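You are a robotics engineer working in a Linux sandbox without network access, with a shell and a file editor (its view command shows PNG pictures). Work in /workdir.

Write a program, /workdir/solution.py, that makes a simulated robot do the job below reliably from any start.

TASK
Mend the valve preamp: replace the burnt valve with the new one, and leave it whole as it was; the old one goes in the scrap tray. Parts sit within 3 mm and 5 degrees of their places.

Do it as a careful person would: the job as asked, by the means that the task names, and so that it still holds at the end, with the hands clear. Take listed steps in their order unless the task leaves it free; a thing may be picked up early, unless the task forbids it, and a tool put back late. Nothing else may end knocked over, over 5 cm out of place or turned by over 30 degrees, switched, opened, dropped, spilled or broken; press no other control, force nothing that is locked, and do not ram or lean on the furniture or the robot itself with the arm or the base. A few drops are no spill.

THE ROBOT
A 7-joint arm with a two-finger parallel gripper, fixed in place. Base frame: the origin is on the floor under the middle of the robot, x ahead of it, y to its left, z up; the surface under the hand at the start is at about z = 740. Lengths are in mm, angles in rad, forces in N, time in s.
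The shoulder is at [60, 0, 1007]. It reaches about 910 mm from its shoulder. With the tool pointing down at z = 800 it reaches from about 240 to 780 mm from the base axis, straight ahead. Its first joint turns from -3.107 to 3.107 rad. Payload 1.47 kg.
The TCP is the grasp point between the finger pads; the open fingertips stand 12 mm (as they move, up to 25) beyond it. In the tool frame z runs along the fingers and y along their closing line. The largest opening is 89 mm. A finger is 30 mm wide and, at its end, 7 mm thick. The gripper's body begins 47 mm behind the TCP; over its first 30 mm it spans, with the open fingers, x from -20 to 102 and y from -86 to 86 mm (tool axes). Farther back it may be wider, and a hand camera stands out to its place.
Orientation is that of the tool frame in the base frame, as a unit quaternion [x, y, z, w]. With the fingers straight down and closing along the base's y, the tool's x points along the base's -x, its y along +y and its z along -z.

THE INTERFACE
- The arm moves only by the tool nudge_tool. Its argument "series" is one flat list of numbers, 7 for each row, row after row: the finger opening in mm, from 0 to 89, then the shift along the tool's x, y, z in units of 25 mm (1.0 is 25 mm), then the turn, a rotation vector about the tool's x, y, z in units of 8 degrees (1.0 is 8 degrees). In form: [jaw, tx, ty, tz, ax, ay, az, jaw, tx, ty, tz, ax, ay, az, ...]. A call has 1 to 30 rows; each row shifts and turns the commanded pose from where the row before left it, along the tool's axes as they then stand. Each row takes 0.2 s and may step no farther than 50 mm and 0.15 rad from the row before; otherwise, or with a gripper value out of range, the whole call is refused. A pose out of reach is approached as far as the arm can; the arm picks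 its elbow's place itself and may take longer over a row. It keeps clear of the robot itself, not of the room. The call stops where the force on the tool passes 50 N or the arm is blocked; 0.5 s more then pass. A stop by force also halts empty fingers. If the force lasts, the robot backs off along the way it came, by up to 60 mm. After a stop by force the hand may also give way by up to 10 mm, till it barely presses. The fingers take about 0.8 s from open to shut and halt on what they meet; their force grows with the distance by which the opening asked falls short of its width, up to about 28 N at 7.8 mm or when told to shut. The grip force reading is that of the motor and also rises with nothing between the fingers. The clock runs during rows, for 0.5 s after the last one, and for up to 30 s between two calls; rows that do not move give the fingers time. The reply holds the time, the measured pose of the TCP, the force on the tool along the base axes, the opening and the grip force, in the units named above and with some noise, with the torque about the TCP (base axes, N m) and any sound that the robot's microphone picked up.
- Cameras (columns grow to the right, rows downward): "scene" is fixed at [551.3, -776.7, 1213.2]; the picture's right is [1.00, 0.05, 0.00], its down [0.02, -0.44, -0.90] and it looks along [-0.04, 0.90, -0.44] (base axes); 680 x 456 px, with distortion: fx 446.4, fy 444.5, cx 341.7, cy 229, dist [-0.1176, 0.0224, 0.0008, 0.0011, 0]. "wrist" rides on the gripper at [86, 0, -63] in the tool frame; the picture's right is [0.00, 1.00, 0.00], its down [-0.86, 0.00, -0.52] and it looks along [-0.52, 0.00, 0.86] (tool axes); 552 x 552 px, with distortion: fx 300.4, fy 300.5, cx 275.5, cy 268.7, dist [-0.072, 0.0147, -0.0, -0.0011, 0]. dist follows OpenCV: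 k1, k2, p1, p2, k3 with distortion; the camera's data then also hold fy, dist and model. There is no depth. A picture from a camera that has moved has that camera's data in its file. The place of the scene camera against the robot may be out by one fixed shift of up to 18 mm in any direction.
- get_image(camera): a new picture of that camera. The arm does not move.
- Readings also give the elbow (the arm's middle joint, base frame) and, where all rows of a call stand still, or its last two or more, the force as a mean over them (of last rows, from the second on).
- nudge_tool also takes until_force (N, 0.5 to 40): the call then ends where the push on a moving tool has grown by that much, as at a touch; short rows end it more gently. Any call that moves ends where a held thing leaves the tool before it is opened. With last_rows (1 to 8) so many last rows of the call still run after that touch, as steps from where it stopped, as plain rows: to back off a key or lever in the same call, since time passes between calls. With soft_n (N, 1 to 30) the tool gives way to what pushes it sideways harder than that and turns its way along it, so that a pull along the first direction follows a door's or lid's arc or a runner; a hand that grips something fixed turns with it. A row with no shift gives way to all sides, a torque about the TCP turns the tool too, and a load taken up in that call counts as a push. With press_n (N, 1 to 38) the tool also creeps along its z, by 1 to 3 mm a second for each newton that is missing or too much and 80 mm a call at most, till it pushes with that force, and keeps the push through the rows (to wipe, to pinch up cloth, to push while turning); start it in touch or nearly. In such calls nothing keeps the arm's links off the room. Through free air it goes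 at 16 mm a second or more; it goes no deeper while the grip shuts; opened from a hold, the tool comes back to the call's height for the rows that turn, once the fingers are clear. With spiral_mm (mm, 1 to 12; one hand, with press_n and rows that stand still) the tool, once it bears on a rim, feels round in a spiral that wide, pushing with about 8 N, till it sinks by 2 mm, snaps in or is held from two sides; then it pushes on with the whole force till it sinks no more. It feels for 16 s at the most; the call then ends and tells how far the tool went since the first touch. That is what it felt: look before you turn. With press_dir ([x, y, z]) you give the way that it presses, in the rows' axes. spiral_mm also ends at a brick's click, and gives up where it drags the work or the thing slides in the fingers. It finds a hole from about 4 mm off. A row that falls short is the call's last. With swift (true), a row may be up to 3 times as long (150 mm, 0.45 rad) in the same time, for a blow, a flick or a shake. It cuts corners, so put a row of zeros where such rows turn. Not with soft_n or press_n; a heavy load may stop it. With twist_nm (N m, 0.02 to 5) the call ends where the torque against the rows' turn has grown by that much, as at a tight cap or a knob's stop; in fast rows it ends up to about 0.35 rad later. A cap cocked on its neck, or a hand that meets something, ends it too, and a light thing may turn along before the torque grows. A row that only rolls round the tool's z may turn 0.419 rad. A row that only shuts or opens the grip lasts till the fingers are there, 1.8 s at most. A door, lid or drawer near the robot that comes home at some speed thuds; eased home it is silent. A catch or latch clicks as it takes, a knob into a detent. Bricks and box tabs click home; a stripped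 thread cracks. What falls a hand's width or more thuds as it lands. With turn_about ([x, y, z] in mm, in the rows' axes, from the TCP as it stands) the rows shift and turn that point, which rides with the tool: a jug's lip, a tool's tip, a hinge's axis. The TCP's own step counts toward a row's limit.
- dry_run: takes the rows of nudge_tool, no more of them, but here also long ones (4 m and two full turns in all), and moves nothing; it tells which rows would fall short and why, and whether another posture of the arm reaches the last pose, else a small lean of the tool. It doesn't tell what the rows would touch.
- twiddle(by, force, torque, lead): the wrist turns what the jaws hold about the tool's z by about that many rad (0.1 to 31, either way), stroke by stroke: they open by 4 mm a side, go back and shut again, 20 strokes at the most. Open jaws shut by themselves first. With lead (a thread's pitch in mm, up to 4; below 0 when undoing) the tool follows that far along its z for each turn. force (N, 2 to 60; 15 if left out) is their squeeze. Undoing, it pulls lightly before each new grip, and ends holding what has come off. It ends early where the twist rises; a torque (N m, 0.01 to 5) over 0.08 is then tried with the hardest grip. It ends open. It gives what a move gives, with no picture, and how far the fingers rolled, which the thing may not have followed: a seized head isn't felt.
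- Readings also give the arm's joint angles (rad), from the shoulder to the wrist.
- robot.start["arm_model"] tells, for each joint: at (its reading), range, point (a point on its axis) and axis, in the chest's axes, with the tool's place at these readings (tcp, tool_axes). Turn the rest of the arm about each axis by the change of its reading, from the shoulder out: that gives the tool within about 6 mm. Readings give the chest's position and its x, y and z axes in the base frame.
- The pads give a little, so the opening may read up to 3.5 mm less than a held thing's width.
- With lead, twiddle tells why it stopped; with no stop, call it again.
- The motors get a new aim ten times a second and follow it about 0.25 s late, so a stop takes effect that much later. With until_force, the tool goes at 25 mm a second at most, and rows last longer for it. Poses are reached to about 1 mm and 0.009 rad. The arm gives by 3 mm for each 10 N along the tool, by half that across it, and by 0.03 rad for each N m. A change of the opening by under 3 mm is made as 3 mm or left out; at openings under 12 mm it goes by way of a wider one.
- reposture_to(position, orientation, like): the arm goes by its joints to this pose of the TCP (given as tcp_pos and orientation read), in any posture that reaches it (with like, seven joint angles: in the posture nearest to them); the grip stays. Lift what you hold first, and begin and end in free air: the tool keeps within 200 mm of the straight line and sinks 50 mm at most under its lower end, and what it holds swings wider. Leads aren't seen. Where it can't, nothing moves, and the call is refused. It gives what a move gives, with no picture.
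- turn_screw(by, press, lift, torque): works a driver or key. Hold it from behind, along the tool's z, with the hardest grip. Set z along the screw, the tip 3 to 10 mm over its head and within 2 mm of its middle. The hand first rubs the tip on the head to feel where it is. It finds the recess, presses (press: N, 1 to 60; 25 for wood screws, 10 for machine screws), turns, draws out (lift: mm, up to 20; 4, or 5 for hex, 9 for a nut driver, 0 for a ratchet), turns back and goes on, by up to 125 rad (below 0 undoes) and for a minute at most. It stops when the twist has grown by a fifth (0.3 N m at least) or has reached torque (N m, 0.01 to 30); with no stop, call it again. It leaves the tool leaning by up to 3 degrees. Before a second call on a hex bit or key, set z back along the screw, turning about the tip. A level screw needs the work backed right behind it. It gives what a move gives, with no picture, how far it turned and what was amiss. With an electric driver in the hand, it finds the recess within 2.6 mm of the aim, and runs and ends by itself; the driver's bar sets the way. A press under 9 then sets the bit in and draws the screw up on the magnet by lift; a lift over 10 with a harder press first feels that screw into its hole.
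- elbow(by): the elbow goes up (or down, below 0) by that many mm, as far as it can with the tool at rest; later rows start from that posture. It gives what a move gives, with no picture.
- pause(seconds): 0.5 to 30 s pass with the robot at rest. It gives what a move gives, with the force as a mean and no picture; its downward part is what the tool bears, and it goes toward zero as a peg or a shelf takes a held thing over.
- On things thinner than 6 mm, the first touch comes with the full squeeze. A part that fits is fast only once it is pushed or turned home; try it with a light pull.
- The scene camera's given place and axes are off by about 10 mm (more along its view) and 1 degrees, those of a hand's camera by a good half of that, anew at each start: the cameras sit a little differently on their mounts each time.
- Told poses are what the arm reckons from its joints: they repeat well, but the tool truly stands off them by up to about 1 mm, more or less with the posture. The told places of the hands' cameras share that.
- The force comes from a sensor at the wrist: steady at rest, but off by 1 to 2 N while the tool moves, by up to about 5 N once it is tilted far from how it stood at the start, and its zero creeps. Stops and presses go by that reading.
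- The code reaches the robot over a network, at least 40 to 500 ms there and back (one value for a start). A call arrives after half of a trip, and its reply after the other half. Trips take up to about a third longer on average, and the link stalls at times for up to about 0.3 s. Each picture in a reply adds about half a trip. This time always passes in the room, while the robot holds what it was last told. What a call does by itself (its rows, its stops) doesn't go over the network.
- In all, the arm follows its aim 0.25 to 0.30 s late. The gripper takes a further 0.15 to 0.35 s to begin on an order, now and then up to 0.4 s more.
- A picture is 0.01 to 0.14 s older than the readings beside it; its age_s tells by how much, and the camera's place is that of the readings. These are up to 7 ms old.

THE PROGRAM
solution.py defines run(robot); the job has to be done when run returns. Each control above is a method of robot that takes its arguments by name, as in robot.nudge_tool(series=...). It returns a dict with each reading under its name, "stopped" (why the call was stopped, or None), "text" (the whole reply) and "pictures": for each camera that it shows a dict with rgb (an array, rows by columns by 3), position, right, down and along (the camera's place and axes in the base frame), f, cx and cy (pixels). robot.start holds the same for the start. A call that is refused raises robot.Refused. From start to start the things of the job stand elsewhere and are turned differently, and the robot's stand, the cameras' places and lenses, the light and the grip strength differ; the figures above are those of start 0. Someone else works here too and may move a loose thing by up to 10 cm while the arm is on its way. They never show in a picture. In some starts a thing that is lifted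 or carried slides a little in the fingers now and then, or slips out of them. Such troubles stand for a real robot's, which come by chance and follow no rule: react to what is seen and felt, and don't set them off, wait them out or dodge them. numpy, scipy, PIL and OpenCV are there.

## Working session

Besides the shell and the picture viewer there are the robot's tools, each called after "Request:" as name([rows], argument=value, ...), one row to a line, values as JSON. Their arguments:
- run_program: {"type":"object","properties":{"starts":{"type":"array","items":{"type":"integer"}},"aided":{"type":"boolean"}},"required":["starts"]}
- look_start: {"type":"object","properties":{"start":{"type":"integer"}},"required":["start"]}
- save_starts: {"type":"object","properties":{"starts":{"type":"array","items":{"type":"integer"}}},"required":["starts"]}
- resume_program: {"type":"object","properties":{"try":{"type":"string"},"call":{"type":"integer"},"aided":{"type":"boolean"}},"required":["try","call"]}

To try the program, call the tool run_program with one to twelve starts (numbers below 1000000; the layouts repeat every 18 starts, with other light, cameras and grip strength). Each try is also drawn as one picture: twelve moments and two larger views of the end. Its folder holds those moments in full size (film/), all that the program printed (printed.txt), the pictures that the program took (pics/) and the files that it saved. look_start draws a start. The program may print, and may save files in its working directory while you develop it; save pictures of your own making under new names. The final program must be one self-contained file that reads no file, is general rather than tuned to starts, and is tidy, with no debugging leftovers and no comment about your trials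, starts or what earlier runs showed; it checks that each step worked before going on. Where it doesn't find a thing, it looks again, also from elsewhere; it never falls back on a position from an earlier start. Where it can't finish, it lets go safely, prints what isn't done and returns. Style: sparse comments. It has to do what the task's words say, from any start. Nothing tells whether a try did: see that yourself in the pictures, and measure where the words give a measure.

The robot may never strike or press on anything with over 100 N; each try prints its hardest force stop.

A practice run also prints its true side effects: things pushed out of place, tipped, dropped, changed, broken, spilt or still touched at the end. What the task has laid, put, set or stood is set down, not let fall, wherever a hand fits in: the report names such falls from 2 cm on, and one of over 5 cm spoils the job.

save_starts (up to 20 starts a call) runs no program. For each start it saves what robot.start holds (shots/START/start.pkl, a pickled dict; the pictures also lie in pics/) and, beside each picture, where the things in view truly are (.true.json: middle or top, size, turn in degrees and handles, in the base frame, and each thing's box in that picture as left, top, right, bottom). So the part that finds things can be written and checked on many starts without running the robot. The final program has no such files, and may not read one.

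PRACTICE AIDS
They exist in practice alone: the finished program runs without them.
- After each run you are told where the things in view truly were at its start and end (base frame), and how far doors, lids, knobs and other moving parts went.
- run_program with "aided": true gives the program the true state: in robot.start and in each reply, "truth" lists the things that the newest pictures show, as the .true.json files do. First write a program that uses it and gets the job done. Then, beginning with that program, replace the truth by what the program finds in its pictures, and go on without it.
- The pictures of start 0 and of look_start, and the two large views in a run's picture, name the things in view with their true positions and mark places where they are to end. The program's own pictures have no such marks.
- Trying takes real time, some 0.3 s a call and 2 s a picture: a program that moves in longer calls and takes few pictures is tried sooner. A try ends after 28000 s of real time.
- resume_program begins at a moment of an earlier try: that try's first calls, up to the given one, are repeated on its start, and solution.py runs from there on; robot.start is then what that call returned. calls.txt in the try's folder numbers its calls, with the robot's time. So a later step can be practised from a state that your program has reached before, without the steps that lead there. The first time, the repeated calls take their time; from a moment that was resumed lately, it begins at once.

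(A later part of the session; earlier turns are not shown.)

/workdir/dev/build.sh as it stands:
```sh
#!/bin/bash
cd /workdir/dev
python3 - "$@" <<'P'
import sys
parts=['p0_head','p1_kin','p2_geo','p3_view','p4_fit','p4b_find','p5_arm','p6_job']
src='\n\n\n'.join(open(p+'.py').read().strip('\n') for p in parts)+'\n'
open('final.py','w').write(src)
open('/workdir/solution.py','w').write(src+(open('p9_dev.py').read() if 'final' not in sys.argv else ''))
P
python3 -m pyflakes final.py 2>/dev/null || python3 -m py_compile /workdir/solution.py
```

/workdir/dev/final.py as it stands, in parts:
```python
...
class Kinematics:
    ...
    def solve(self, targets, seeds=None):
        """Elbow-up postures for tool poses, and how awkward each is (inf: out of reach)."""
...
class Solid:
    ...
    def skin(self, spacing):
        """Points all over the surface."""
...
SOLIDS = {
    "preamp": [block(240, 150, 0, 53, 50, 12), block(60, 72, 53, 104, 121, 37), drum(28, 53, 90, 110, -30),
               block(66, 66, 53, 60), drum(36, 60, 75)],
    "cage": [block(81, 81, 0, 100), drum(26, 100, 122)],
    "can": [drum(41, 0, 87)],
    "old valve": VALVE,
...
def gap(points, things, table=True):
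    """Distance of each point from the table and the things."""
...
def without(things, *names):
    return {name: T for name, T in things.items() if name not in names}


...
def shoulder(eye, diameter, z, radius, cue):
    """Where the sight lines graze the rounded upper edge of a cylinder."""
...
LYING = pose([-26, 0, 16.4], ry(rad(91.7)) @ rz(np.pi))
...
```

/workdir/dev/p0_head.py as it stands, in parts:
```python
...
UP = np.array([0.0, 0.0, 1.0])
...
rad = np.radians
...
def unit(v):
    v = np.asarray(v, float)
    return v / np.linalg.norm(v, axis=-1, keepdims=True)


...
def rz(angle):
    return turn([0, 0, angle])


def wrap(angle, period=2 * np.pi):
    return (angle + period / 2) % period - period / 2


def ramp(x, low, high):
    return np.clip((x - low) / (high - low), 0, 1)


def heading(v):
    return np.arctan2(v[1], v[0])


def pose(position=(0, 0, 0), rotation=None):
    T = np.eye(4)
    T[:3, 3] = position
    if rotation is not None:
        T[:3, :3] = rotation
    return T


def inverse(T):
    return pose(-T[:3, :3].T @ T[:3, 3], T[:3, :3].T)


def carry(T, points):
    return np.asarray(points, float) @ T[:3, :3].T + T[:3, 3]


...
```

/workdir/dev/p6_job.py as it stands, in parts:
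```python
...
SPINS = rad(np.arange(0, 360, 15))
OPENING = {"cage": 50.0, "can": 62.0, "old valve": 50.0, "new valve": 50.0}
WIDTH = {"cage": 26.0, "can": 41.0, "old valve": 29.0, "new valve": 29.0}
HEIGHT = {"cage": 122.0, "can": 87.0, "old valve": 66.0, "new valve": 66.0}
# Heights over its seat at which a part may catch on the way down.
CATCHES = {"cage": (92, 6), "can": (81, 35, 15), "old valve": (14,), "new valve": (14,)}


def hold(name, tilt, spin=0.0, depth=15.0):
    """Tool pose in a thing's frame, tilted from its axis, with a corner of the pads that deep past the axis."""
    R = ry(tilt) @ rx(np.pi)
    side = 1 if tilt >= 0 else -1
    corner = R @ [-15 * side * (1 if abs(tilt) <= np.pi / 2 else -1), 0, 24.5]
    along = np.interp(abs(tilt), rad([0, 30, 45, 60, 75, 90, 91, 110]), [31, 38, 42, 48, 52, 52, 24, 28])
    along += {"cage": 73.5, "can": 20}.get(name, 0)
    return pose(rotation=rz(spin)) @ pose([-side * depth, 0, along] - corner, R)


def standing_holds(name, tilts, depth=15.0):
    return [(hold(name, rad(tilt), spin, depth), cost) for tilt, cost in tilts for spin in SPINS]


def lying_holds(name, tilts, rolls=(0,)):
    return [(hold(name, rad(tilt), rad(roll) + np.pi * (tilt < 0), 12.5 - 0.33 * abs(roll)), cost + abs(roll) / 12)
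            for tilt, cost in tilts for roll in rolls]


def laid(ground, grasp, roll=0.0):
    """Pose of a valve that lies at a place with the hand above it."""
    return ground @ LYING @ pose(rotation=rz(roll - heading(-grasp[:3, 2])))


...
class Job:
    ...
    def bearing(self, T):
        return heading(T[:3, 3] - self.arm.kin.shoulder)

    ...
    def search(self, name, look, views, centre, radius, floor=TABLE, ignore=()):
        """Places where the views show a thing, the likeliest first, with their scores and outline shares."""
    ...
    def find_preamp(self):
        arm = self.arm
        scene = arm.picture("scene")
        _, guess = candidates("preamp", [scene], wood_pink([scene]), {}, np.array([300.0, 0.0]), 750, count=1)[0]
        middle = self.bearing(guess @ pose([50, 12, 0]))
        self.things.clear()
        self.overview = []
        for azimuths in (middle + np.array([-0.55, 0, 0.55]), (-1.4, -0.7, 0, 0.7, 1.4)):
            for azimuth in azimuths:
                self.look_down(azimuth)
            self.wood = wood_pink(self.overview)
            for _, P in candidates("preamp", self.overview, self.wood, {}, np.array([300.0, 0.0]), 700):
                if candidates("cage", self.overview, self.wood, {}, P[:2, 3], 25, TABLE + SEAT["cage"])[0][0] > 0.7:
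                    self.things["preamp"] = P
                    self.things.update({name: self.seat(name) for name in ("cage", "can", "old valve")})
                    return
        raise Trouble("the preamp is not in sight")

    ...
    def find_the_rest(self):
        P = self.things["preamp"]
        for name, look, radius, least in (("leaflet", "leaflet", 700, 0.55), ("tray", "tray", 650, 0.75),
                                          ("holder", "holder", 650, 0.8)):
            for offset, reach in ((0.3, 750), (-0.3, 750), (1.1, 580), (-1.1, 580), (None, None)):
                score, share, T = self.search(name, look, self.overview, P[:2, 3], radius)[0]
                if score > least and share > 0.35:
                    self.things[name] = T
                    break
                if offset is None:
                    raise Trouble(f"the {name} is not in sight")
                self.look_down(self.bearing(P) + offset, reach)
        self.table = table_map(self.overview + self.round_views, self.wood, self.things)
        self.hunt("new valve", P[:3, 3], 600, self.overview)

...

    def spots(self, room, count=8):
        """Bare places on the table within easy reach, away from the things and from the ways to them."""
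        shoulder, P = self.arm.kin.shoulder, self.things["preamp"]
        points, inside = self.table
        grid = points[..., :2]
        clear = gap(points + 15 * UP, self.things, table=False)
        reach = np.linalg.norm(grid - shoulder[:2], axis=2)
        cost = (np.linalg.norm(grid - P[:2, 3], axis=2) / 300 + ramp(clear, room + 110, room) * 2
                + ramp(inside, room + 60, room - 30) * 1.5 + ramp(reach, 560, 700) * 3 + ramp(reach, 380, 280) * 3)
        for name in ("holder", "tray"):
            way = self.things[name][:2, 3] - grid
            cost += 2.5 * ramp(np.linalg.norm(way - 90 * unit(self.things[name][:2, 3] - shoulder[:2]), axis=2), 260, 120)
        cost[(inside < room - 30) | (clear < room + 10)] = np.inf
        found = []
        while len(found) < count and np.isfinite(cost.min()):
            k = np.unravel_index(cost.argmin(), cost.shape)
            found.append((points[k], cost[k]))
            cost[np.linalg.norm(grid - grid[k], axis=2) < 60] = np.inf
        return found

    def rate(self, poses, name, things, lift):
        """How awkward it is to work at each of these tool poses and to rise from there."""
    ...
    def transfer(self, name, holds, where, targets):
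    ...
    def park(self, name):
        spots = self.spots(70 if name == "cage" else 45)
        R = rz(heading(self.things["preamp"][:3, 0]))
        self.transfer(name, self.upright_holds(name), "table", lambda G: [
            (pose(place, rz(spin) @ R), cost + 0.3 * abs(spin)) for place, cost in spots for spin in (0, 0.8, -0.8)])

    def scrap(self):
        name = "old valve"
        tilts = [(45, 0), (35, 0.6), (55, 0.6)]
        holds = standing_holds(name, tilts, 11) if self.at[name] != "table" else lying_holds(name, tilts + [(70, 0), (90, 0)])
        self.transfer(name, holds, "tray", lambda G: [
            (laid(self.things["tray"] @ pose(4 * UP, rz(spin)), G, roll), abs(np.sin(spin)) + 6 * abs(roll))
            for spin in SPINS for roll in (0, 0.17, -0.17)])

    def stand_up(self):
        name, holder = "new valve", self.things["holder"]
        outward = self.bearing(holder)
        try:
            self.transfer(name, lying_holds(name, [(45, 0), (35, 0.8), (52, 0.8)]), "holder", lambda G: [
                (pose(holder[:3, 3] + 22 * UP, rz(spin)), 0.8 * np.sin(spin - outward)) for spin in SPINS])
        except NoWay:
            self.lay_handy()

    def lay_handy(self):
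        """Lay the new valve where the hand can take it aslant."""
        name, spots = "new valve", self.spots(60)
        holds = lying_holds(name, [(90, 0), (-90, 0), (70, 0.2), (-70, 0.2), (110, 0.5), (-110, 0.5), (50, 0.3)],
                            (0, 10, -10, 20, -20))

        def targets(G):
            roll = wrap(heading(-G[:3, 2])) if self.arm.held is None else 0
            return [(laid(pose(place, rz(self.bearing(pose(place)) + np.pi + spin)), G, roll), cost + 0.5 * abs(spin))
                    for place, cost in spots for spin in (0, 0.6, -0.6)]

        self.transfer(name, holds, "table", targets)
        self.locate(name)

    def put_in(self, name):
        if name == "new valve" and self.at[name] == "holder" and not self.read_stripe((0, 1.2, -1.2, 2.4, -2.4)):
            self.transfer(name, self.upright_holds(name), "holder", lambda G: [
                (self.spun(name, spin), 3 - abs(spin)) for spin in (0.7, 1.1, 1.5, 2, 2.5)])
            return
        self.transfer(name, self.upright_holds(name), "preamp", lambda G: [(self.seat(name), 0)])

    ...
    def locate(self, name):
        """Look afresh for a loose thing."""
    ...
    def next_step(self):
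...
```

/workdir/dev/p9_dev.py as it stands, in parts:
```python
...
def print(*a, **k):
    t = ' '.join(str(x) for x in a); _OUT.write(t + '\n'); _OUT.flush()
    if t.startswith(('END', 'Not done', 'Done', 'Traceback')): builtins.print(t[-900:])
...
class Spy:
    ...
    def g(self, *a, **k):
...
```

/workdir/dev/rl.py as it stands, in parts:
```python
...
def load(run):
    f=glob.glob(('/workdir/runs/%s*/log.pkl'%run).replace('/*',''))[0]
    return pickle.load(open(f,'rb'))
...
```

View /workdir/m.png

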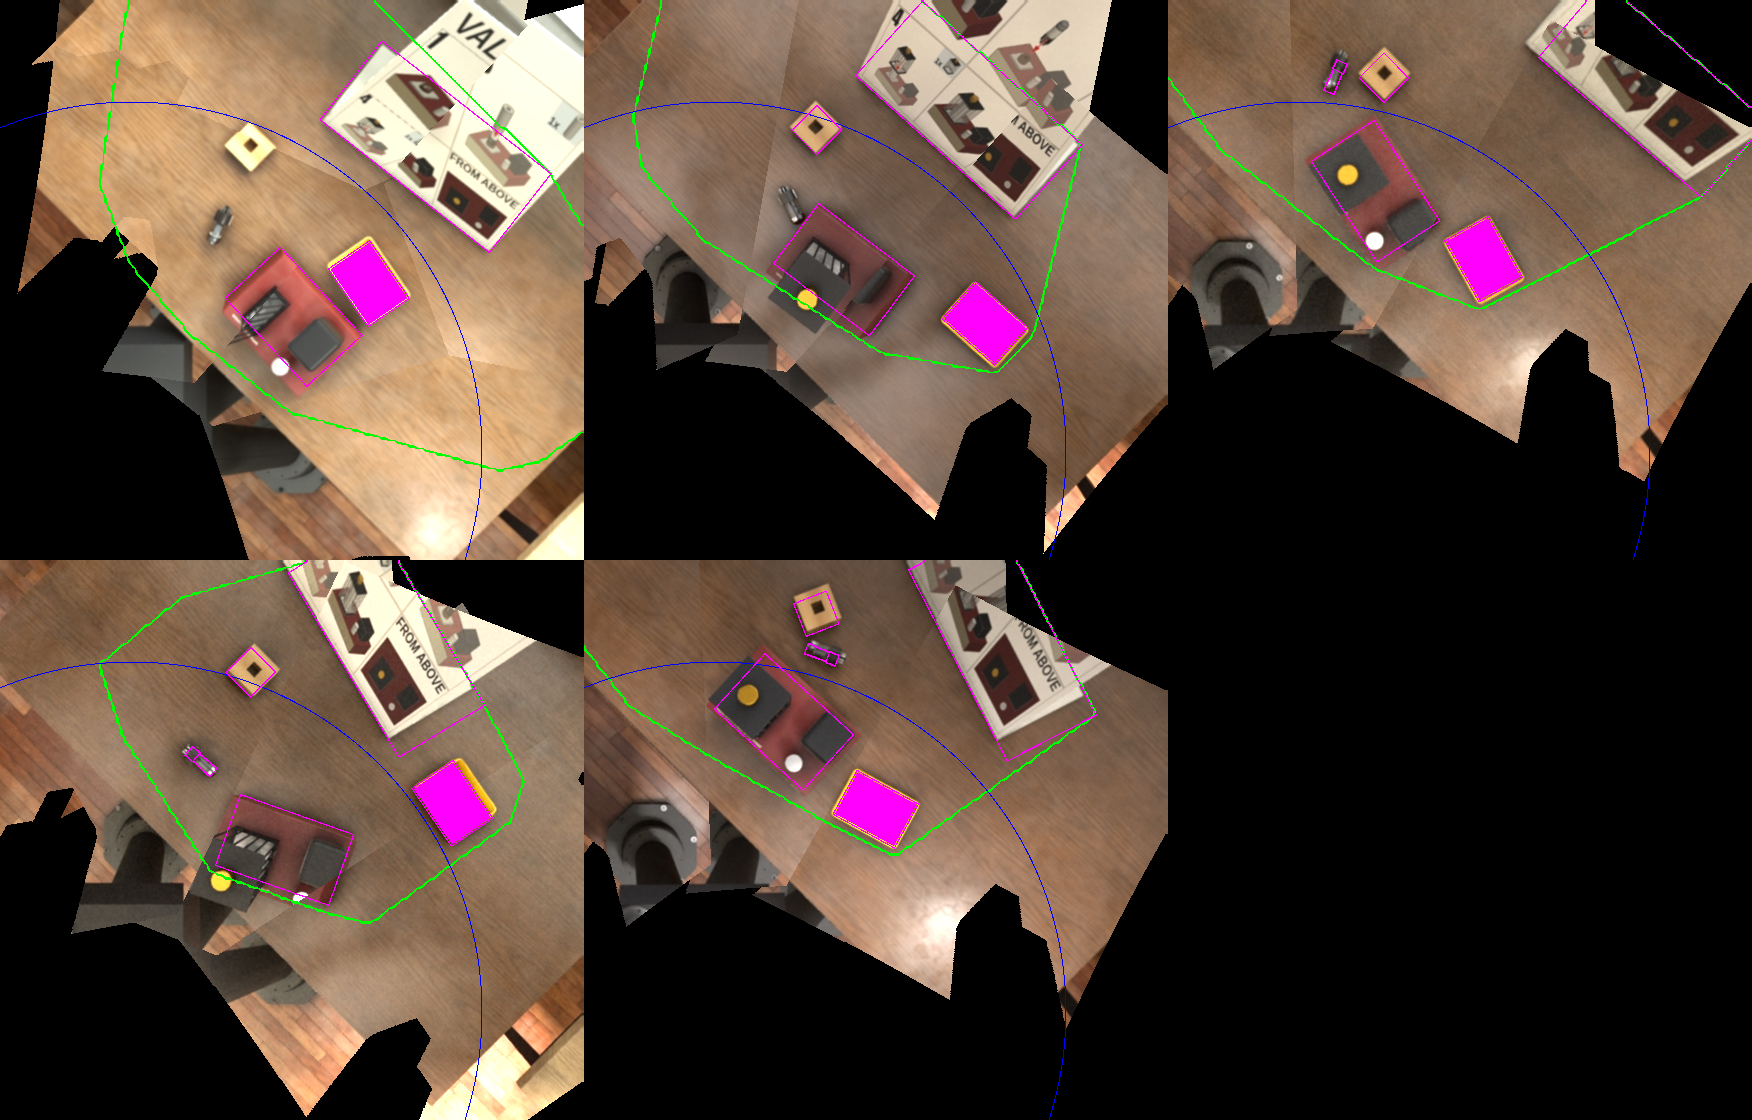

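```bash
cd /workdir; cat dev/t20.py; ls runs; cat runs/018_start11/log.txt | cut -c1-220; cat runs/018_start13/log.txt | cut -c1-220 | head -70
```

```text
from rl import *
ims=[]
for k in (7,11,12,13,15):
    L=load('018_start%d/'%k); n=next((i for i,e in enumerate(L) if 'inspect_lying' in e['stack']),len(L)-2); e=L[n]
    V=[view(x) for x in L[1:n]]
    for v in V: v.mount=e['mount']
    th=L[n+1]['things']
    pts,ins=C.table_map(V,e['wood'],th); pts=np.dstack([cv2.resize(pts[...,i],None,fx=4,fy=4) for i in range(3)])
    im=np.zeros(pts.shape,np.uint8); best=np.full(pts.shape[:2],1e9)
    for v in V:
        if v.eye[2]<1150: continue
        uv=v.pixels(pts); m=(v.sample(C.free_pixels(v,{}),uv)>0.99)&((uv>2)&(uv<v.size-3)).all(2); d=np.linalg.norm(pts-v.eye,axis=2); m&=d<best
        im[m]=v.sample(v.smooth,uv)[m][:,::-1]; best[m]=d[m]
    ins=cv2.resize(ins,None,fx=4,fy=4); im=cv2.convertScaleAbs(im,alpha=1.4)
    im[(ins>2)&(ins<5)]=(0,255,0); r=np.linalg.norm(pts[...,:2]-[60,0],axis=2); im[np.abs(r-700)<1]=(255,0,0); im[np.abs(C.gap(pts+5*C.UP,th,False))<1.2]=(255,0,255)
    ims.append(im[::-1][:560,320:])
sheet(ims,3)
002_start0
003_start0
004_start0
005_start0
006_start0
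007_start0
008_start0
009_start0
010_start0
011_start0
011_start1
012_start2
012_start3
012_start4
012_start5
012_start6
012_start7
012_start8
012_start9
013_start10
013_start11
013_start12
013_start13
013_start14
013_start15
013_start16
013_start17
014_start0
015_start0
016_start0
017_start1
017_start2
017_start3
017_start4
017_start5
017_start6
018_start1
018_start10
018_start11
018_start12
018_start13
018_start14
018_start15
018_start16
018_start17
018_start7
018_start8
018_start9
== find_preamp() t=0 call 0
      [1] picture #0
      [3] picture #1
      [5] picture #2
      [7] picture #3
      [9] picture #4
      [11] picture #5
      [13] picture #6
   calibrate() share 0.87 mount [-3.7  1.5 -0.8] [ 0.3 -0.1 -0.4] preamp [269.1 385.1 740. ] yaw -37.0 tilt 0.0 | truth [269.0, 385.0, 855.0] yaw -37.0 tilt 0 [0.9s]
== find_the_rest() t=29 call 13
   search(leaflet,leaflet) 0.71 0.88 [499.  609.1] -42 | 0.52 0.52 [583.  533.4] -42 [2.4s]
   search(tray,tray) 1.00 1.00 [598.2 257.4] 138 | 0.86 0.22 [594.9 255.1] 90 | truth [595.0, 256.0, 752.0] yaw -42.0 tilt 0 [1.0s]
   search(holder,holder) 1.00 1.00 [261.9 643.9] 45 | 0.73 0.49 [229.4 611.5] 45 | truth [262.0, 644.0, 751.0] yaw -45.0 tilt 0 [0.9s]
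== hunt(new valve) t=29 call 13
   search(new valve,valve) 0.78 0.53 [ 25.6 355.6] -43 | 0.75 0.43 [ -4.2 385.6] -43 | truth [213.0, 495.0, 755.0] yaw -141.0 tilt 92 [3.4s]
      [18] picture #7
   search(new valve,near valve) 0.78 0.28 [ 41.  300.5] -88 | 0.71 0.23 [ 46.8 283. ] 134 | truth [213.0, 495.0, 755.0] yaw -141.0 tilt 92 [2.7s]
      [23] picture #8
   search(new valve,near valve) 0.77 0.29 [ 40.  300.7] -87 | 0.72 0.26 [ 46.2 284.3] 134 | truth [213.0, 495.0, 755.0] yaw -141.0 tilt 92 [2.4s]
      [26] picture #9
   search(new valve,near valve) 0.69 0.25 [148.3 196. ] -79 | 0.68 0.26 [108.1 233.7] -3 | truth [213.0, 495.0, 755.0] yaw -141.0 tilt 92 [2.6s]
      [28] picture #10
   search(new valve,valve) 0.69 0.35 [ 25.8 355.8] -43 | 0.68 0.31 [ 45.8 338.3] 133 | truth [213.0, 495.0, 755.0] yaw -141.0 tilt 92 [3.3s]
      [33] picture #11
   search(new valve,near valve) 0.77 0.26 [ 38.3 299.6] -82 | 0.76 0.25 [ 44.6 284. ] 137 | truth [213.0, 495.0, 755.0] yaw -141.0 tilt 92 [2.1s]
      [36] picture #12
   search(new valve,near valve) 0.71 0.27 [102.6 244.3] -129 | 0.69 0.25 [110.2 233.7] -3 | truth [213.0, 495.0, 755.0] yaw -141.0 tilt 92 [2.2s]
      [39] picture #13
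   search(new valve,valve) 0.69 0.35 [ 25.8 355.8] -43 | 0.68 0.31 [ 45.8 338.3] 133 | truth [213.0, 495.0, 755.0] yaw -141.0 tilt 92 [2.8s]
      [45] picture #14
   search(new valve,near valve) 0.78 0.23 [ 40.5 301.3] -86 | 0.75 0.18 [ 44.  283.4] 140 | truth [213.0, 495.0, 755.0] yaw -141.0 tilt 92 [2.1s]
      [48] picture #15
   search(new valve,near valve) 0.65 0.27 [146.4 209.8] -46 | 0.64 0.19 [125.4 231.9] -14 | truth [213.0, 495.0, 755.0] yaw -141.0 tilt 92 [2.0s]
      [50] picture #16
   search(new valve,near valve) 0.92 0.64 [213.6 495.1] -63 | 0.69 0.44 [214.3 497.1] 117 | truth [213.0, 495.0, 755.0] yaw -141.0 tilt 92 [2.5s]
== stand_up() t=123 call 50
   !! plan(new valve,holder): the hand cannot take the new valve to the holder
== lay_handy() t=123 call 50
   !! plan(new valve,table): the hand cannot take the new valve to the table
   !! lay_handy(): the hand cannot take the new valve to the table
   !! stand_up(): the hand cannot take the new valve to the table
== recover(new valve) t=123 call 50
== locate(new valve) t=130 call 52
      [54] picture #17
   search(new valve,near valve) 0.92 0.65 [213.2 495.5] -63 | 0.64 0.43 [198.2 521.6] 126 | truth [213.0, 495.0, 755.0] yaw -141.0 tilt 92 [2.8s]
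== stand_up() t=132 call 54
   !! plan(new valve,holder): the hand cannot take the new valve to the holder
== lay_handy() t=132 call 54
   !! plan(new valve,table): the hand cannot take the new valve to the table
   !! lay_handy(): the hand cannot take the new valve to the table
   !! stand_up(): the hand cannot take the new valve to the table
== recover(new valve) t=132 call 54
== locate(new valve) t=139 call 56
      [58] picture #18
   search(new valve,near valve) 0.92 0.66 [213.3 495.4] -63 | 0.70 0.40 [213.5 497.2] 119 | truth [213.0, 495.0, 755.0] yaw -141.0 tilt 92 [2.6s]
== stand_up() t=140 call 58
   !! plan(new valve,holder): the hand cannot take the new valve to the holder
== lay_handy() t=140 call 58
   !! plan(new valve,table): the hand cannot take the new valve to the table
   !! lay_handy(): the hand cannot take the new valve to the table
   !! stand_up(): the hand cannot take the new valve to the table
== recover(new valve) t=140 call 58
== locate(new valve) t=147 call 60
      [62] picture #19
   search(new valve,near valve) 0.92 0.65 [213.3 495.4] -63 | 0.70 0.40 [213.6 497.1] 120 | truth [213.0, 495.0, 755.0] yaw -141.0 tilt 92 [2.6s]
== stand_up() t=149 call 62
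   !! plan(new valve,holder): the hand cannot take the new valve to the holder
== lay_handy() t=149 call 62
   !! plan(new valve,table): the hand cannot take the new valve to the table
   !! lay_handy(): the hand cannot take the new valve to the table
   !! stand_up(): the hand cannot take the new valve to the table
== recover(new valve) t=149 call 62
== locate(new valve) t=156 call 64
      [66] picture #20
   search(new valve,near valve) 0.92 0.63 [213.3 495.3] -63 | 0.70 0.41 [213.5 497.2] 120 | truth [213.0, 495.0, 755.0] yaw -141.0 tilt 92 [2.4s]
== stand_up() t=157 call 66
   !! plan(new valve,holder): the hand cannot take the new valve to the holder
== lay_handy() t=157 call 66
   !! plan(new valve,table): the hand cannot take the new valve to the table
   !! lay_handy(): the hand cannot take the new valve to the table
   !! stand_up(): the hand cannot take the new valve to the table
== recover(new valve) t=157 call 66
== locate(new valve) t=164 call 68
      [70] picture #21
   search(new valve,near valve) 0.92 0.66 [213.3 495.3] -63 | 0.70 0.40 [213.6 497. ] 119 | truth [213.0, 495.0, 755.0] yaw -141.0 tilt 92 [2.5s]
== stand_up() t=166 call 70
   !! plan(new valve,holder): the hand cannot take the new valve to the holder
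== lay_handy() t=166 call 70
   !! plan(new valve,table): the hand cannot take the new valve to the table
   !! lay_handy(): the hand cannot take the new valve to the table
   !! stand_up(): the hand cannot take the new valve to the table
== recover(new valve) t=166 call 70
== locate(new valve) t=172 call 72
      [74] picture #22
   search(new valve,near valve) 0.92 0.64 [213.3 495.3] -63 | 0.71 0.45 [213.6 497.2] 119 | truth [213.0, 495.0, 755.0] yaw -141.0 tilt 92 [2.3s]
== stand_up() t=174 call 74
   !! plan(new valve,holder): the hand cannot take the new valve to the holder
== lay_handy() t=174 call 74
   !! plan(new valve,table): the hand cannot take the new valve to the table
   !! lay_handy(): the hand cannot take the new valve to the table
   !! stand_up(): the hand cannot take the new valve to the table
== recover(new valve) t=174 call 74
== locate(new valve) t=180 call 76
      [78] picture #23
   search(new valve,near valve) 0.93 0.62 [213.5 495.3] -63 | 0.70 0.41 [213.7 497. ] 120 | truth [213.0, 495.0, 755.0] yaw -141.0 tilt 92 [2.5s]
== stand_up() t=182 call 78
   !! plan(new valve,holder): the hand cannot take the new valve to the holder
== lay_handy() t=182 call 78
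   !! plan(new valve,table): the hand cannot take the new valve to the table
   !! lay_handy(): the hand cannot take the new valve to the table
   !! stand_up(): the hand cannot take the new valve to the table
== recover(new valve) t=182 call 78
== locate(new valve) t=189 call 80
      [82] picture #24
   search(new valve,near valve) 0.93 0.65 [213.5 495.1] -63 | 0.70 0.42 [214.1 497. ] 119 | truth [213.0, 495.0, 755.0] yaw -141.0 tilt 92 [2.5s]
== stand_up() t=190 call 82
   !! plan(new valve,holder): the hand cannot take the new valve to the holder
== lay_handy() t=190 call 82
   !! plan(new valve,table): the hand cannot take the new valve to the table
   !! lay_handy(): the hand cannot take the new valve to the table
   !! stand_up(): the hand cannot take the new valve to the table
== recover(new valve) t=190 call 82
== locate(new valve) t=197 call 84
      [86] picture #25
   search(new valve,near valve) 0.92 0.64 [213.2 495.2] -63 | 0.70 0.42 [213.5 497.1] 120 | truth [213.0, 495.0, 755.0] yaw -141.0 tilt 92 [2.6s]
== stand_up() t=198 call 86
   !! plan(new valve,holder): the hand cannot take the new valve to the holder
== lay_handy() t=198 call 86
   !! plan(new valve,table): the hand cannot take the new valve to the table
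   !! lay_handy(): the hand cannot take the new valve to the table
   !! stand_up(): the hand cannot take the new valve to the table
== recover(new valve) t=198 call 86
== locate(new valve) t=205 call 88
      [90] picture #26
   search(new valve,near valve) 0.92 0.64 [213.4 495.2] -63 | 0.71 0.40 [213.5 497. ] 119 | truth [213.0, 495.0, 755.0] yaw -141.0 tilt 92 [2.1s]
== stand_up() t=207 call 90
   !! plan(new valve,holder): the hand cannot take the new valve to the holder
== lay_handy() t=207 call 90
   !! plan(new valve,table): the hand cannot take the new valve to the table
   !! lay_handy(): the hand cannot take the new valve to the table
   !! stand_up(): the hand cannot take the new valve to the table
== recover(new valve) t=207 call 90
== locate(new valve) t=213 call 92
      [94] picture #27
   search(new valve,near valve) 0.92 0.65 [213.2 495.4] -63 | 0.70 0.41 [213.5 497. ] 120 | truth [213.0, 495.0, 755.0] yaw -141.0 tilt 92 [2.2s]
== stand_up() t=214 call 94
   !! plan(new valve,holder): the hand cannot take the new valve to the holder
== lay_handy() t=214 call 94
   !! plan(new valve,table): the hand cannot take the new valve to the table
   !! lay_handy(): the hand cannot take the new valve to the table
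   !! stand_up(): the hand cannot take the new valve to the table
== recover(new valve) t=214 call 94
== locate(new valve) t=221 call 96
      [98] picture #28
   search(new valve,near valve) 0.92 0.64 [213.2 495.2] -63 | 0.70 0.39 [213.5 497. ] 119 | truth [213.0, 495.0, 755.0] yaw -141.0 tilt 92 [2.2s]
== stand_up() t=222 call 98
   !! plan(new valve,holder): the hand cannot take the new valve to the holder
== lay_handy() t=222 call 98
   !! plan(new valve,table): the hand cannot take the new valve to the table
   !! lay_handy(): the hand cannot take the new valve to the table
   !! stand_up(): the hand cannot take the new valve to the table
== recover(new valve) t=222 call 98
== locate(new valve) t=229 call 100
      [102] picture #29
   search(new valve,near valve) 0.92 0.65 [213.3 495.3] -63 | 0.70 0.34 [214.3 497.5] 121 | truth [213.0, 495.0, 755.0] yaw -141.0 tilt 92 [2.2s]
== stand_up() t=230 call 102
   !! plan(new valve,holder): the hand cannot take the new valve to the holder
== lay_handy() t=230 call 102
   !! plan(new valve,table): the hand cannot take the new valve to the table
   !! lay_handy(): the hand cannot take the new valve to the table
   !! stand_up(): the hand cannot take the new valve to the table
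== recover(new valve) t=230 call 102
== locate(new valve) t=237 call 104
      [106] picture #30
   search(new valve,near valve) 0.92 0.66 [213.3 495.3] -63 | 0.70 0.40 [213.5 497.1] 119 | truth [213.0, 495.0, 755.0] yaw -141.0 tilt 92 [2.3s]
== stand_up() t=238 call 106
   !! plan(new valve,holder): the hand cannot take the new valve to the holder
== lay_handy() t=238 call 106
   !! plan(new valve,table): the hand cannot take the new valve to the table
   !! lay_handy(): the hand cannot take the new valve to the table
   !! stand_up(): the hand cannot take the new valve to the table
== recover(new valve) t=238 call 106
== locate(new valve) t=245 call 108
      [110] picture #31
   search(new valve,near valve) 0.93 0.64 [213.2 495.3] -63 | 0.70 0.42 [213.5 497. ] 120 | truth [213.0, 495.0, 755.0] yaw -141.0 tilt 92 [2.6s]
== stand_up() t=246 call 110
   !! plan(new valve,holder): the hand cannot take the new valve to the holder
== lay_handy() t=246 call 110
   !! plan(new valve,table): the hand cannot take the new valve to the table
   !! lay_handy(): the hand cannot take the new valve to the table
   !! stand_up(): the hand cannot take the new valve to the table
== recover(new valve) t=246 call 110
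== locate(new valve) t=253 call 112
      [114] picture #32
   search(new valve,near valve) 0.92 0.66 [213.4 495.3] -63 | 0.70 0.41 [213.6 497. ] 120 | truth [213.0, 495.0, 755.0] yaw -141.0 tilt 92 [2.5s]
END t=260 calls 115 pics 33 cpu 84
== find_preamp() t=0 call 0
      [1] picture #0
      [3] picture #1
      [5] picture #2
      [7] picture #3
      [9] picture #4
      [11] picture #5
      [13] picture #6
   calibrate() share 0.82 mount [ 7.  -1.1 -2.1] [-0.1  0.1  0.1] preamp [314.1 329.5 740. ] yaw -19.5 tilt 0.0 | truth [313.0, 329.0, 855.0] yaw -20.0 tilt 0 [0.9s]
== find_the_rest() t=23 call 13
   search(leaflet,leaflet) 0.74 0.56 [483.3 693.8] -59 | 0.54 0.66 [423.4 793.2] -59 [2.7s]
   search(tray,tray) 0.99 1.00 [700.8 417.4] 124 | 0.86 0.23 [705.  420.4] 79 | truth [701.0, 420.0, 744.0] yaw -56.0 tilt None [1.1s]
   search(holder,holder) 1.00 1.00 [297.5 679.4] 45 | 0.79 0.64 [825.5 -52.3] 45 | truth [297.0, 679.0, 751.0] yaw -45.0 tilt 0 [1.0s]
== hunt(new valve) t=23 call 13
   search(new valve,valve) 0.74 0.63 [193.4 504.7] -41 | 0.73 0.56 [ 76.5 378.2] -42 | truth [193.0, 505.0, 755.0] yaw 34.0 tilt 92 [2.9s]
      [15] picture #7
   search(new valve,near valve) 0.96 0.67 [193.3 505.1] -41 | 0.78 0.44 [193. 507.] 141 | truth [193.0, 505.0, 755.0] yaw 34.0 tilt 92 [2.6s]
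== stand_up() t=34 call 15
   !! plan(new valve,holder): the hand cannot take the new valve to the holder
== lay_handy() t=34 call 15
   plan(new valve,table) tilt 90 spin 0 target [398.6 497.5 756.4] yaw -124.3 tilt 91.7 [1.2s]
== pick(new valve) t=34 call 15
      [19] picture #8
   confirm(new valve) True share 0.52 moved [ 0.4 -0.  -0.2] -0.5 [0.0s]
   plan(new valve,table) tilt 90 spin 0 target [398.6 497.5 756.4] yaw -124.3 tilt 91.7 [0.1s]
      [28] picture #9
   follow() share 0.66 (first 0.50) moved [ 0.4 -0.  -0.7] rot [ 0.  -3.4  0. ] middle [384.3 476.9 799.5] | truth [384.0, 477.0, 801.0] yaw -49.0 tilt 92 [1.6s]
== lower() t=57 call 28
      [36] nudge_tool [378.8 467.1 768.6] F [ 0.2 -0.1  0.5] w 28.1 heard None | stopped in row 8: touch; the commanded pose now li
   release(table) new valve [399.6 497.6 756.2] yaw -123.2 tilt 92.0 [0.0s]
== locate(new valve) t=72 call 38
      [40] picture #10
   search(new valve,near valve) 0.96 0.75 [384.7 475.4] -122 | 0.73 0.32 [386.6 479.9] 56 | truth [385.0, 475.0, 755.0] yaw -46.0 tilt 92 [2.1s]
== stand_up() t=74 call 40
   !! plan(new valve,holder): the hand cannot take the new valve to the holder
== lay_handy() t=74 call 40
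   plan(new valve,table) tilt 90 spin 0 target [307.  531.6 756.4] yaw -115.0 tilt 91.7 [0.5s]
== pick(new valve) t=74 call 40
      [43] picture #11
   confirm(new valve) True share 0.48 moved [ 0.5 -0.6 -0.2] -1.0 [0.0s]
   plan(new valve,table) tilt 90 spin -0 target [307.  531.6 756.4] yaw -116.3 tilt 91.7 [0.1s]
      [51] picture #12
   follow() share 0.52 (first 0.52) moved [-0.3  0.7 -0.3] rot [ 0.1  0.1 -0. ] middle [295.7 508.5 800.5] | truth [296.0, 509.0, 801.0] yaw -38.0 tilt 92 [1.8s]
== lower() t=91 call 51
      [55] nudge_tool [291.9 498.3 767.5] F [0.  0.  0.5] w 28.1 heard None | stopped in row 6: touch; the commanded pose now li
   release(table) new valve [307.  532.3 756.3] yaw -117.8 tilt 91.8 [0.0s]
== locate(new valve) t=102 call 57
      [59] picture #13
   search(new valve,near valve) 0.96 0.77 [297.1 508.5] -113 | 0.77 0.43 [301.9 511.7] 69 | truth [297.0, 508.0, 755.0] yaw -37.0 tilt 92 [2.9s]
== stand_up() t=105 call 59
   !! plan(new valve,holder): the hand cannot take the new valve to the holder
== lay_handy() t=105 call 59
   plan(new valve,table) tilt 90 spin 0 target [398.6 497.5 756.4] yaw -124.3 tilt 91.7 [0.8s]
== pick(new valve) t=105 call 59
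      [62] picture #14
   confirm(new valve) True share 0.58 moved [ 0.9 -0.3 -0.3] -1.1 [0.0s]
   plan(new valve,table) tilt 90 spin -0 target [398.6 497.5 756.4] yaw -126.0 tilt 91.7 [0.1s]
      [70] picture #15
   follow() share 0.28 (first 0.23) moved [-0.7 -0.  -6.2] rot [-0. -0.  0.] middle [386.6 481.7 800.5] | truth [386.0, 476.0, 801.0] yaw -46.0 tilt 92 [1.9s]
== lower() t=122 call 70
      [78] nudge_tool [374.6 461.7 767.4] F [0.1 0.3 0.5] w 28.1 heard None | stopped in row 7: touch; the commanded pose now li
   release(table) new valve [399.  497.6 755.8] yaw -118.8 tilt 91.7 [0.0s]
== locate(new valve) t=137 call 80
      [82] picture #16
   search(new valve,near valve) 0.95 0.68 [382.1 470.6] -124 | 0.72 0.32 [383.7 475.3] 54 | truth [381.0, 471.0, 755.0] yaw -46.0 tilt 92 [2.4s]
== stand_up() t=140 call 82
   !! plan(new valve,holder): the hand cannot take the new valve to the holder
== lay_handy() t=140 call 82
   plan(new valve,table) tilt 90 spin 0 target [307.  531.6 756.4] yaw -115.0 tilt 91.7 [0.5s]
== pick(new valve) t=140 call 82
```

```bash
cd /workdir; rm -f m.png; ls shots | tr '\n' ' '; cat > dev/lay.py <<'E'
from rl import *
runs={0:'016_start0/'}; runs.update({k:'017_start%d/'%k for k in range(2,7)}); runs.update({k:'018_start%d/'%k for k in (1,*range(7,18))})
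if __name__=='__main__':
    out={}
    for k in sorted(runs):
        L=load(runs[k]); e=next((e for e in L if len(e['things'])==8),None)
        if e is None: print(k,'incomplete',list(L[-1]['things'])); e=L[-1]
        th={n:T.copy() for n,T in e['things'].items()}
        tr={}
        for x in L[:12]:
            for t in x['truth'] or []: tr.setdefault(t['name'],t)
        if 'holder' not in th: t=tr['valve holder']; th['holder']=C.pose([*t['centre'][:2],740],C.rz(C.rad(t['yaw']))); t=tr['new valve']; th['new valve']=C.pose([*t['centre'][:2],740],C.rz(C.rad(60)))@C.LYING
        out[k]=th
        st=pickle.load(open('/workdir/shots/%d/start.pkl'%k,'rb')); kin=C.Kinematics(st)
        P=th['preamp']; f=lambda n:'%s %4.0f'%(C.carry(C.inverse(P),th[n][:3,3])[:2].round(),np.linalg.norm(th[n][:2,3]-kin.shoulder[:2]))
        print(k,kin.shoulder.round(),'P',P[:2,3].round(),'%.0f'%np.degrees(C.heading(P[:3,0])),'| H',f('holder'),'| V',f('new valve'),'| T',f('tray'),'| L',f('leaflet'),'%.0f'%np.degrees(C.heading(th['leaflet'][:3,0])))
    pickle.dump(out,open('/workdir/dev/layouts.pkl','wb'))
E
python3 dev/lay.py
```

```text
0 1 10 11 12 13 14 15 16 17 2 3 4 5 6 7 8 9 0 [  60.   -0. 1007.] P [444.  46.] -105 | H [-208.   94.]  575 | V [-237.   -2.]  524 | T [263. 231.]  601 | L [-40. 334.]  717 -70
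1 [  60.   -0. 1007.] P [349. 334.] -37 | H [171. 174.]  646 | V [208. -95.]  420 | T [ 323. -217.]  419 | L [572.  68.]  789 -87
2 [  60.    0. 1007.] P [449. 127.] -122 | H [-196.   43.]  594 | V [-137.  -76.]  488 | T [232. 225.]  494 | L [-117.  365.]  761 -72
3 [  60.    0. 1007.] P [327. 554.] -46 | H [-161.  115.]  787 | V [-224.   -4.]  720 | T [336. 111.]  699 | L [ 60. 343.]  932 -28
4 [  60.   -0. 1007.] P [279. 406.] -49 | H [-247.  188.]  743 | V [-117.  -57.]  468 | T [181. 235.]  666 | L [-152.  385.]  875 -65
5 [  60.    0. 1007.] P [192. 612.] -41 | H [ 87. 165.]  745 | V [280.  87.]  636 | T [443.  45.]  610 | L [213. 300.]  853 -60
6 [  60.    0. 1007.] P [618. 110.] -109 | H [-255.   96.]  799 | V [-201. -101.]  625 | T [186. 292.]  789 | L [-135.  289.]  886 -86
7 incomplete ['preamp', 'cage', 'can', 'old valve', 'leaflet', 'tray']
7 [  60.   -0. 1007.] P [341. 299.] -47 | H [-256.  178.]  653 | V [-178.    6.]  464 | T [104. 167.]  581 | L [  9. 353.]  762 -38
8 [  60.    0. 1007.] P [ 411. -425.] -72 | H [ 58. 334.]  783 | V [  8. 309.]  729 | T [ 133. -188.]  647 | L [342. 161.]  929 -147
9 [  60.    0. 1007.] P [541. -44.] -78 | H [-216.  249.]  714 | V [-75. 254.]  718 | T [272. 155.]  744 | L [ -6. 329.]  802 -97
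10 [  60.    0. 1007.] P [170. 488.] -49 | H [-71. 176.]  686 | V [-25. 284.]  758 | T [375. 234.]  641 | L [100. 375.]  802 -56
11 [  60.    0. 1007.] P [269. 385.] -37 | H [-162.  202.]  675 | V [-134.   66.]  537 | T [340.  96.]  596 | L [ 48. 317.]  751 -42
12 [  60.   -0. 1007.] P [174. 557.] -57 | H [-131.  150.]  767 | V [-202.   97.]  784 | T [282. 119.]  533 | L [211. 491.]  912 -41
13 [  60.    0. 1007.] P [314. 329.] -19 | H [-132.  324.]  720 | V [-197.  135.]  534 | T [335. 212.]  765 | L [ 38. 400.]  813 -59
14 [  60.   -0. 1007.] P [450. 296.] -37 | H [-247.  249.]  729 | V [-137.  -18.]  453 | T [191. 205.]  749 | L [ 47. 370.]  860 -33
15 [  60.    0. 1007.] P [151. 605.] -42 | H [-48. 215.]  821 | V [ 46. 174.]  743 | T [303.   7.]  516 | L [231. 330.]  845 -63
16 [  60.   -0. 1007.] P [520. 217.] -84 | H [ 64. 165.]  653 | V [178. 186.]  665 | T [279.  16.]  508 | L [286. 269.]  757 -78
17 [  60.    0. 1007.] P [492.  48.] -95 | H [-338.  165.]  729 | V [-183.  161.]  647 | T [ -1. 244.]  676 | L [-165.  376.]  841 -77
```

```bash
cd /workdir; python3 - <<'E'
import re
p='dev/p6_job.py'; s=open(p).read()
def rep(a,b):
    global s
    assert s.count(a)==1,(s.count(a),a); s=s.replace(a,b)
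rep('''OPENING = {"cage": 50.0, "can": 62.0, "old valve": 50.0, "new valve": 50.0}''','''OPENING = {"cage": 50.0, "can": 62.0, "old valve": 46.0, "new valve": 46.0}''')
rep('''def hold(name, tilt, spin=0.0, depth=15.0):''','''def hold(name, tilt, spin=0.0, depth=15.0, slide=0.0):''')
rep('''    along += {"cage": 73.5, "can": 20}.get(name, 0)''','''    along += {"cage": 73.5, "can": 20}.get(name, 0) + slide''')
rep('''def lying_holds(name, tilts, rolls=(0,)):
    return [(hold(name, rad(tilt), rad(roll) + np.pi * (tilt < 0), 12.5 - 0.33 * abs(roll)), cost + abs(roll) / 12)
            for tilt, cost in tilts for roll in rolls]
''','''def lying_holds(name, tilts, rolls=(0,), slides=(0,)):
    return [(hold(name, rad(tilt), rad(roll) + np.pi * (tilt < 0), 12.5 - 0.33 * abs(roll), slide),
             cost + abs(roll) / 12 + abs(slide) / 12) for tilt, cost in tilts for roll in rolls for slide in slides]
''')
rep('''CATCHES = {''','''# Tilts, with their costs, at which the hand can hold a thing both lying and standing.
ASLANT = [(45, 0), (35, 0.8), (52, 0.5), (62, 1), (72, 1.6), (-62, 1.4), (-72, 1.4)]
CATCHES = {''')
s=s.replace('''# Heights over its seat at which a part may catch on the way down.
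# Tilts, with their costs, at which the hand can hold a thing both lying and standing.
ASLANT = [(45, 0), (35, 0.8), (52, 0.5), (62, 1), (72, 1.6), (-62, 1.4), (-72, 1.4)]
''','''# Tilts, with their costs, at which the hand can hold a thing both lying and standing.
ASLANT = [(45, 0), (35, 0.8), (52, 0.5), (62, 1), (72, 1.6), (-62, 1.4), (-72, 1.4)]
# Heights over its seat at which a part may catch on the way down.
''')
rep('''for azimuths in (middle + np.array([-0.55, 0, 0.55]), (-1.4, -0.7, 0, 0.7, 1.4)):''','''for azimuths in (middle + np.linspace(-1, 1, 5), np.linspace(-1.8, 1.8, 7)):''')
rep('''        for name, look, radius, least in (("leaflet", "leaflet", 700, 0.55), ("tray", "tray", 650, 0.75),
                                          ("holder", "holder", 650, 0.8)):
            for offset, reach in ((0.3, 750), (-0.3, 750), (1.1, 580), (-1.1, 580), (None, None)):
                score, share, T = self.search(name, look, self.overview, P[:2, 3], radius)[0]
                if score > least and share > 0.35:
''','''        for name, least in (("leaflet", 0.35), ("tray", 0.7), ("holder", 0.75)):
            for offset, reach in ((0.3, 750), (-0.3, 750), (1.5, 580), (-1.5, 580), (None, None)):
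                score, share, T = self.search(name, name, self.overview, P[:2, 3], 700)[0]
                if score > 0.55 and share > least:
''')
a=s.index('    def stand_up(self):'); b=s.index('    def put_in(self, name):')
s=s[:a]+'''    def stand_up(self):
        name, holder = "new valve", self.things["holder"]
        outward = self.bearing(holder)
        stands = [(pose(holder[:3, 3] + 22 * UP, rz(spin)), 0.8 * np.sin(spin - outward)) for spin in SPINS]
        holds = lying_holds(name, ASLANT, (0, 12, -12))
        try:
            self.transfer(name, holds, "holder", lambda G: stands)
        except NoWay:
            holds = lying_holds(name, ASLANT)
            costs = self.rate([T @ G for G, _ in holds for T, _ in stands], name, without(self.things, name), 45)
            self.lay_handy([(G, cost + extra) for (G, extra), cost in zip(holds, costs.reshape(len(holds), -1).min(1))])

    def lay_handy(self, later):
        """Lay the new valve where the hand can take it by one of the later holds."""
        name = "new valve"
        grounds = [(pose(place, rz(spin)), cost) for place, cost in self.spots(55, name) for spin in SPINS[::3]]
        costs = self.rate([ground @ LYING @ G for ground, _ in grounds for G, _ in later], name, without(self.things, name), 45)
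        costs = (costs.reshape(len(grounds), -1) + [cost for _, cost in later]).min(1) + [cost for _, cost in grounds]
        best = [k for k in np.argsort(costs)[:16] if np.isfinite(costs[k])]
        tilts = [(90, 0), (-90, 0), (70, 0.2), (-70, 0.2), (110, 0.5), (-110, 0.5), (50, 0.3), (130, 0.8)]

        def targets(G):
            return [(laid(grounds[k][0], G, roll), costs[k] + abs(roll)) for k in best for roll in (0, wrap(heading(-G[:3, 2])))]

        self.transfer(name, lying_holds(name, tilts, (0, 10, -10, 20, -20), (0, -20)), "table", targets)
        self.locate(name)

'''+s[b:]
rep('''    def spots(self, room, count=8):''','''    def spots(self, room, name, count=8):''')
rep('''clear = gap(points + 15 * UP, self.things, table=False)''','''clear = gap(points + 15 * UP, without(self.things, name), table=False)''')
rep('''        for name in ("holder", "tray"):
            way = self.things[name][:2, 3] - grid
            cost += 2.5 * ramp(np.linalg.norm(way - 90 * unit(self.things[name][:2, 3] - shoulder[:2]), axis=2), 260, 120)''','''        for place in (self.things["holder"][:2, 3], self.things["tray"][:2, 3]):
            cost += 2.5 * ramp(np.linalg.norm(place - grid - 90 * unit(place - shoulder[:2]), axis=2), 260, 120)''')
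rep('''self.spots(70 if name == "cage" else 45)''','''self.spots(70 if name == "cage" else 45, name)''')
rep('''        tilts = [(45, 0), (35, 0.6), (55, 0.6)]
        holds = standing_holds(name, tilts, 11) if self.at[name] != "table" else lying_holds(name, tilts + [(70, 0), (90, 0)])''','''        holds = standing_holds(name, ASLANT, 11) if self.at[name] != "table" else lying_holds(name, ASLANT + [(90, 0)])''')
open(p,'w').write(s)
E
dev/build.sh
cat > dev/sim.py <<'E'
"""offline planning check"""
from rl import *
import time,traceback,multiprocessing as mp
LAY=pickle.load(open('/workdir/dev/layouts.pkl','rb')); ST=pickle.load(open('/workdir/shots/0/start.pkl','rb'))
class R: start=ST
def fake(things,stripe,log):
    job=C.Job(R); arm=job.arm; job.things.update({n:T.copy() for n,T in things.items()}); K=arm.kin
    def go(T,like):
        (q,),(c,)=K.solve([T],like)
        if not np.isfinite(c): log.append('UNREACH')
        arm.joints=q; arm.tool=T.copy(); arm.aim=T.copy()
    def line(goal,step=35,**o):
        go(goal,arm.joints)
        if o.get('until_force',0)>20: arm.sounds+='snap'
    def grip(o): arm.jaw=o; arm.width=o if o else job.wanted
    arm.line=line; arm.sweep=go; arm.grip=grip; arm.picture=lambda camera='wrist':None; job.wanted=0
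    job.confirm=lambda *a,**k:True; job.follow=lambda v:1; job.locate=lambda n:None; job.check=lambda *a:None
    job.lower=lambda T,*a:line(T@C.inverse(arm.in_hand))
    pk=job.pick
    def pick(n,G): job.wanted=C.WIDTH[n]; log.append('%s/%.0f'%(n[:3],np.degrees(np.arctan2(-G[2,0],-G[2,2])))); pk(n,G)
    job.pick=pick
    st=[stripe]
    def sa(view,T,things):
        eye=C.carry(C.inverse(T),(arm.tool@arm.lens)[:3,3]); a=st[0]
        if abs(C.wrap(C.heading(eye)-(a-np.pi/2)))>C.rad(55): return 0,0
        st[0]=0; return a,1
    C.stripe_angle=sa
    line=np.arange(-900,901,8.); g=np.stack(np.meshgrid(60+line,line),-1); pts=np.dstack([g,np.full(g.shape[:2],740.)])
    m=(C.gap(pts+2*C.UP,things,False)<60).astype(np.uint8); P=things['preamp']; side=C.rz(C.heading(things['leaflet'][:3,0]))[:2,0]
    for s in(-1,1): m|=np.linalg.norm(g-(P[:2,3]+side*(330*s+50)+C.rz(np.pi/2)[:2,:2]@side*60),axis=2)<100
    h=np.zeros_like(m); cv2.fillConvexPoly(h,cv2.convexHull(cv2.findNonZero(m)),1)
    job.table=pts,C.ndimage.distance_transform_edt(h)*8
    go(C.pose(P[:3,3]+330*C.UP,C.rz(job.bearing(P)+np.pi)@C.DOWN),None)
    return job
def layout(k):
    th={n:T.copy() for n,T in LAY[k%18].items()}; rng=np.random.default_rng(k)
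    if k>=18:
        P=th['preamp']; S=C.pose(P[:3,3])@C.pose(rotation=C.rz(rng.uniform(-.3,.3)))@C.pose(-P[:3,3])
        for n in ('preamp','cage','can','old valve'): th[n]=S@th[n]
        for n,r,room in (('holder',80,25),('tray',80,15),('new valve',150,12)):
            for _ in range(300):
                T=th[n]; T=C.pose(T[:3,3]+[*rng.uniform(-r,r,2),0],C.rz(rng.uniform(-3.2,3.2) if n=='new valve' else rng.uniform(-.4,.4))@T[:3,:3])
                if C.gap(C.carry(T,np.vstack([s.skin(10) for s in C.SOLIDS[n]])),C.without(th,n),False).min()>room and 380<np.linalg.norm(T[:2,3]-[60,0])<{'holder':825}.get(n,795): th[n]=T; break
    return th,rng.uniform(-3.14,3.14)
def one(k):
    log=[]; th,s=layout(k); job=fake(th,s,log); t=time.time()
    try:
        for i in range(22):
            name,step=job.next_step()
            if step is None: return k,True,log,time.time()-t
            step()
        log.append('LOOP')
    except C.Trouble as e: log.append('!! %s @%s'%(e,'>'.join(f.name for f in traceback.extract_tb(e.__traceback__)[2:])))
    return k,False,log,time.time()-t
if __name__=='__main__':
    ks=range(int(sys.argv[1]),int(sys.argv[2])) if sys.argv[1]!='-' else [int(a) for a in sys.argv[2:]]
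    with mp.Pool(2) as p: res=p.map(one,ks,1)
    for k,ok,log,t in res:
        if not ok or len(ks)<=18 or 'UNREACH' in log: print(k,ok,' '.join(log)[-200:],'%.0fs'%t)
    print(sum(r[1] for r in res),'/',len(res))
E
export OMP_NUM_THREADS=1 OPENBLAS_NUM_THREADS=1; time python3 dev/sim.py 0 18
```

```text
multiprocessing.pool.RemoteTraceback: 
"""
Traceback (most recent call last):
  File "/workdir/dev/sim.py", line 51, in one
    step()
    ~~~~^^
  File "/workdir/dev/final.py", line 1318, in stand_up
    self.transfer(name, holds, "holder", lambda G: stands)
    ~~~~~~~~~~~~~^^^^^^^^^^^^^^^^^^^^^^^^^^^^^^^^^^^^^^^^^
  File "/workdir/dev/final.py", line 1288, in transfer
    self.lower(target, CATCHES[name] if where in ("preamp", "holder") else (), 7 if where == "preamp" else 4)
    ~~~~~~~~~~^^^^^^^^^^^^^^^^^^^^^^^^^^^^^^^^^^^^^^^^^^^^^^^^^^^^^^^^^^^^^^^^^^^^^^^^^^^^^^^^^^^^^^^^^^^^^^^
  File "/workdir/dev/sim.py", line 18, in <lambda>
    job.lower=lambda T,*a:line(T@C.inverse(arm.in_hand))
                          ~~~~^^^^^^^^^^^^^^^^^^^^^^^^^^
TypeError: 'numpy.ndarray' object is not callable
"""

The above exception was the direct cause of the following exception:

Traceback (most recent call last):
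  File "/workdir/dev/sim.py", line 57, in <module>
    with mp.Pool(2) as p: res=p.map(one,ks,1)
                              ~~~~~^^^^^^^^^^
TypeError: 'numpy.ndarray' object is not callable

real	0m15.556s
user	0m28.921s
sys	0m0.866s
```

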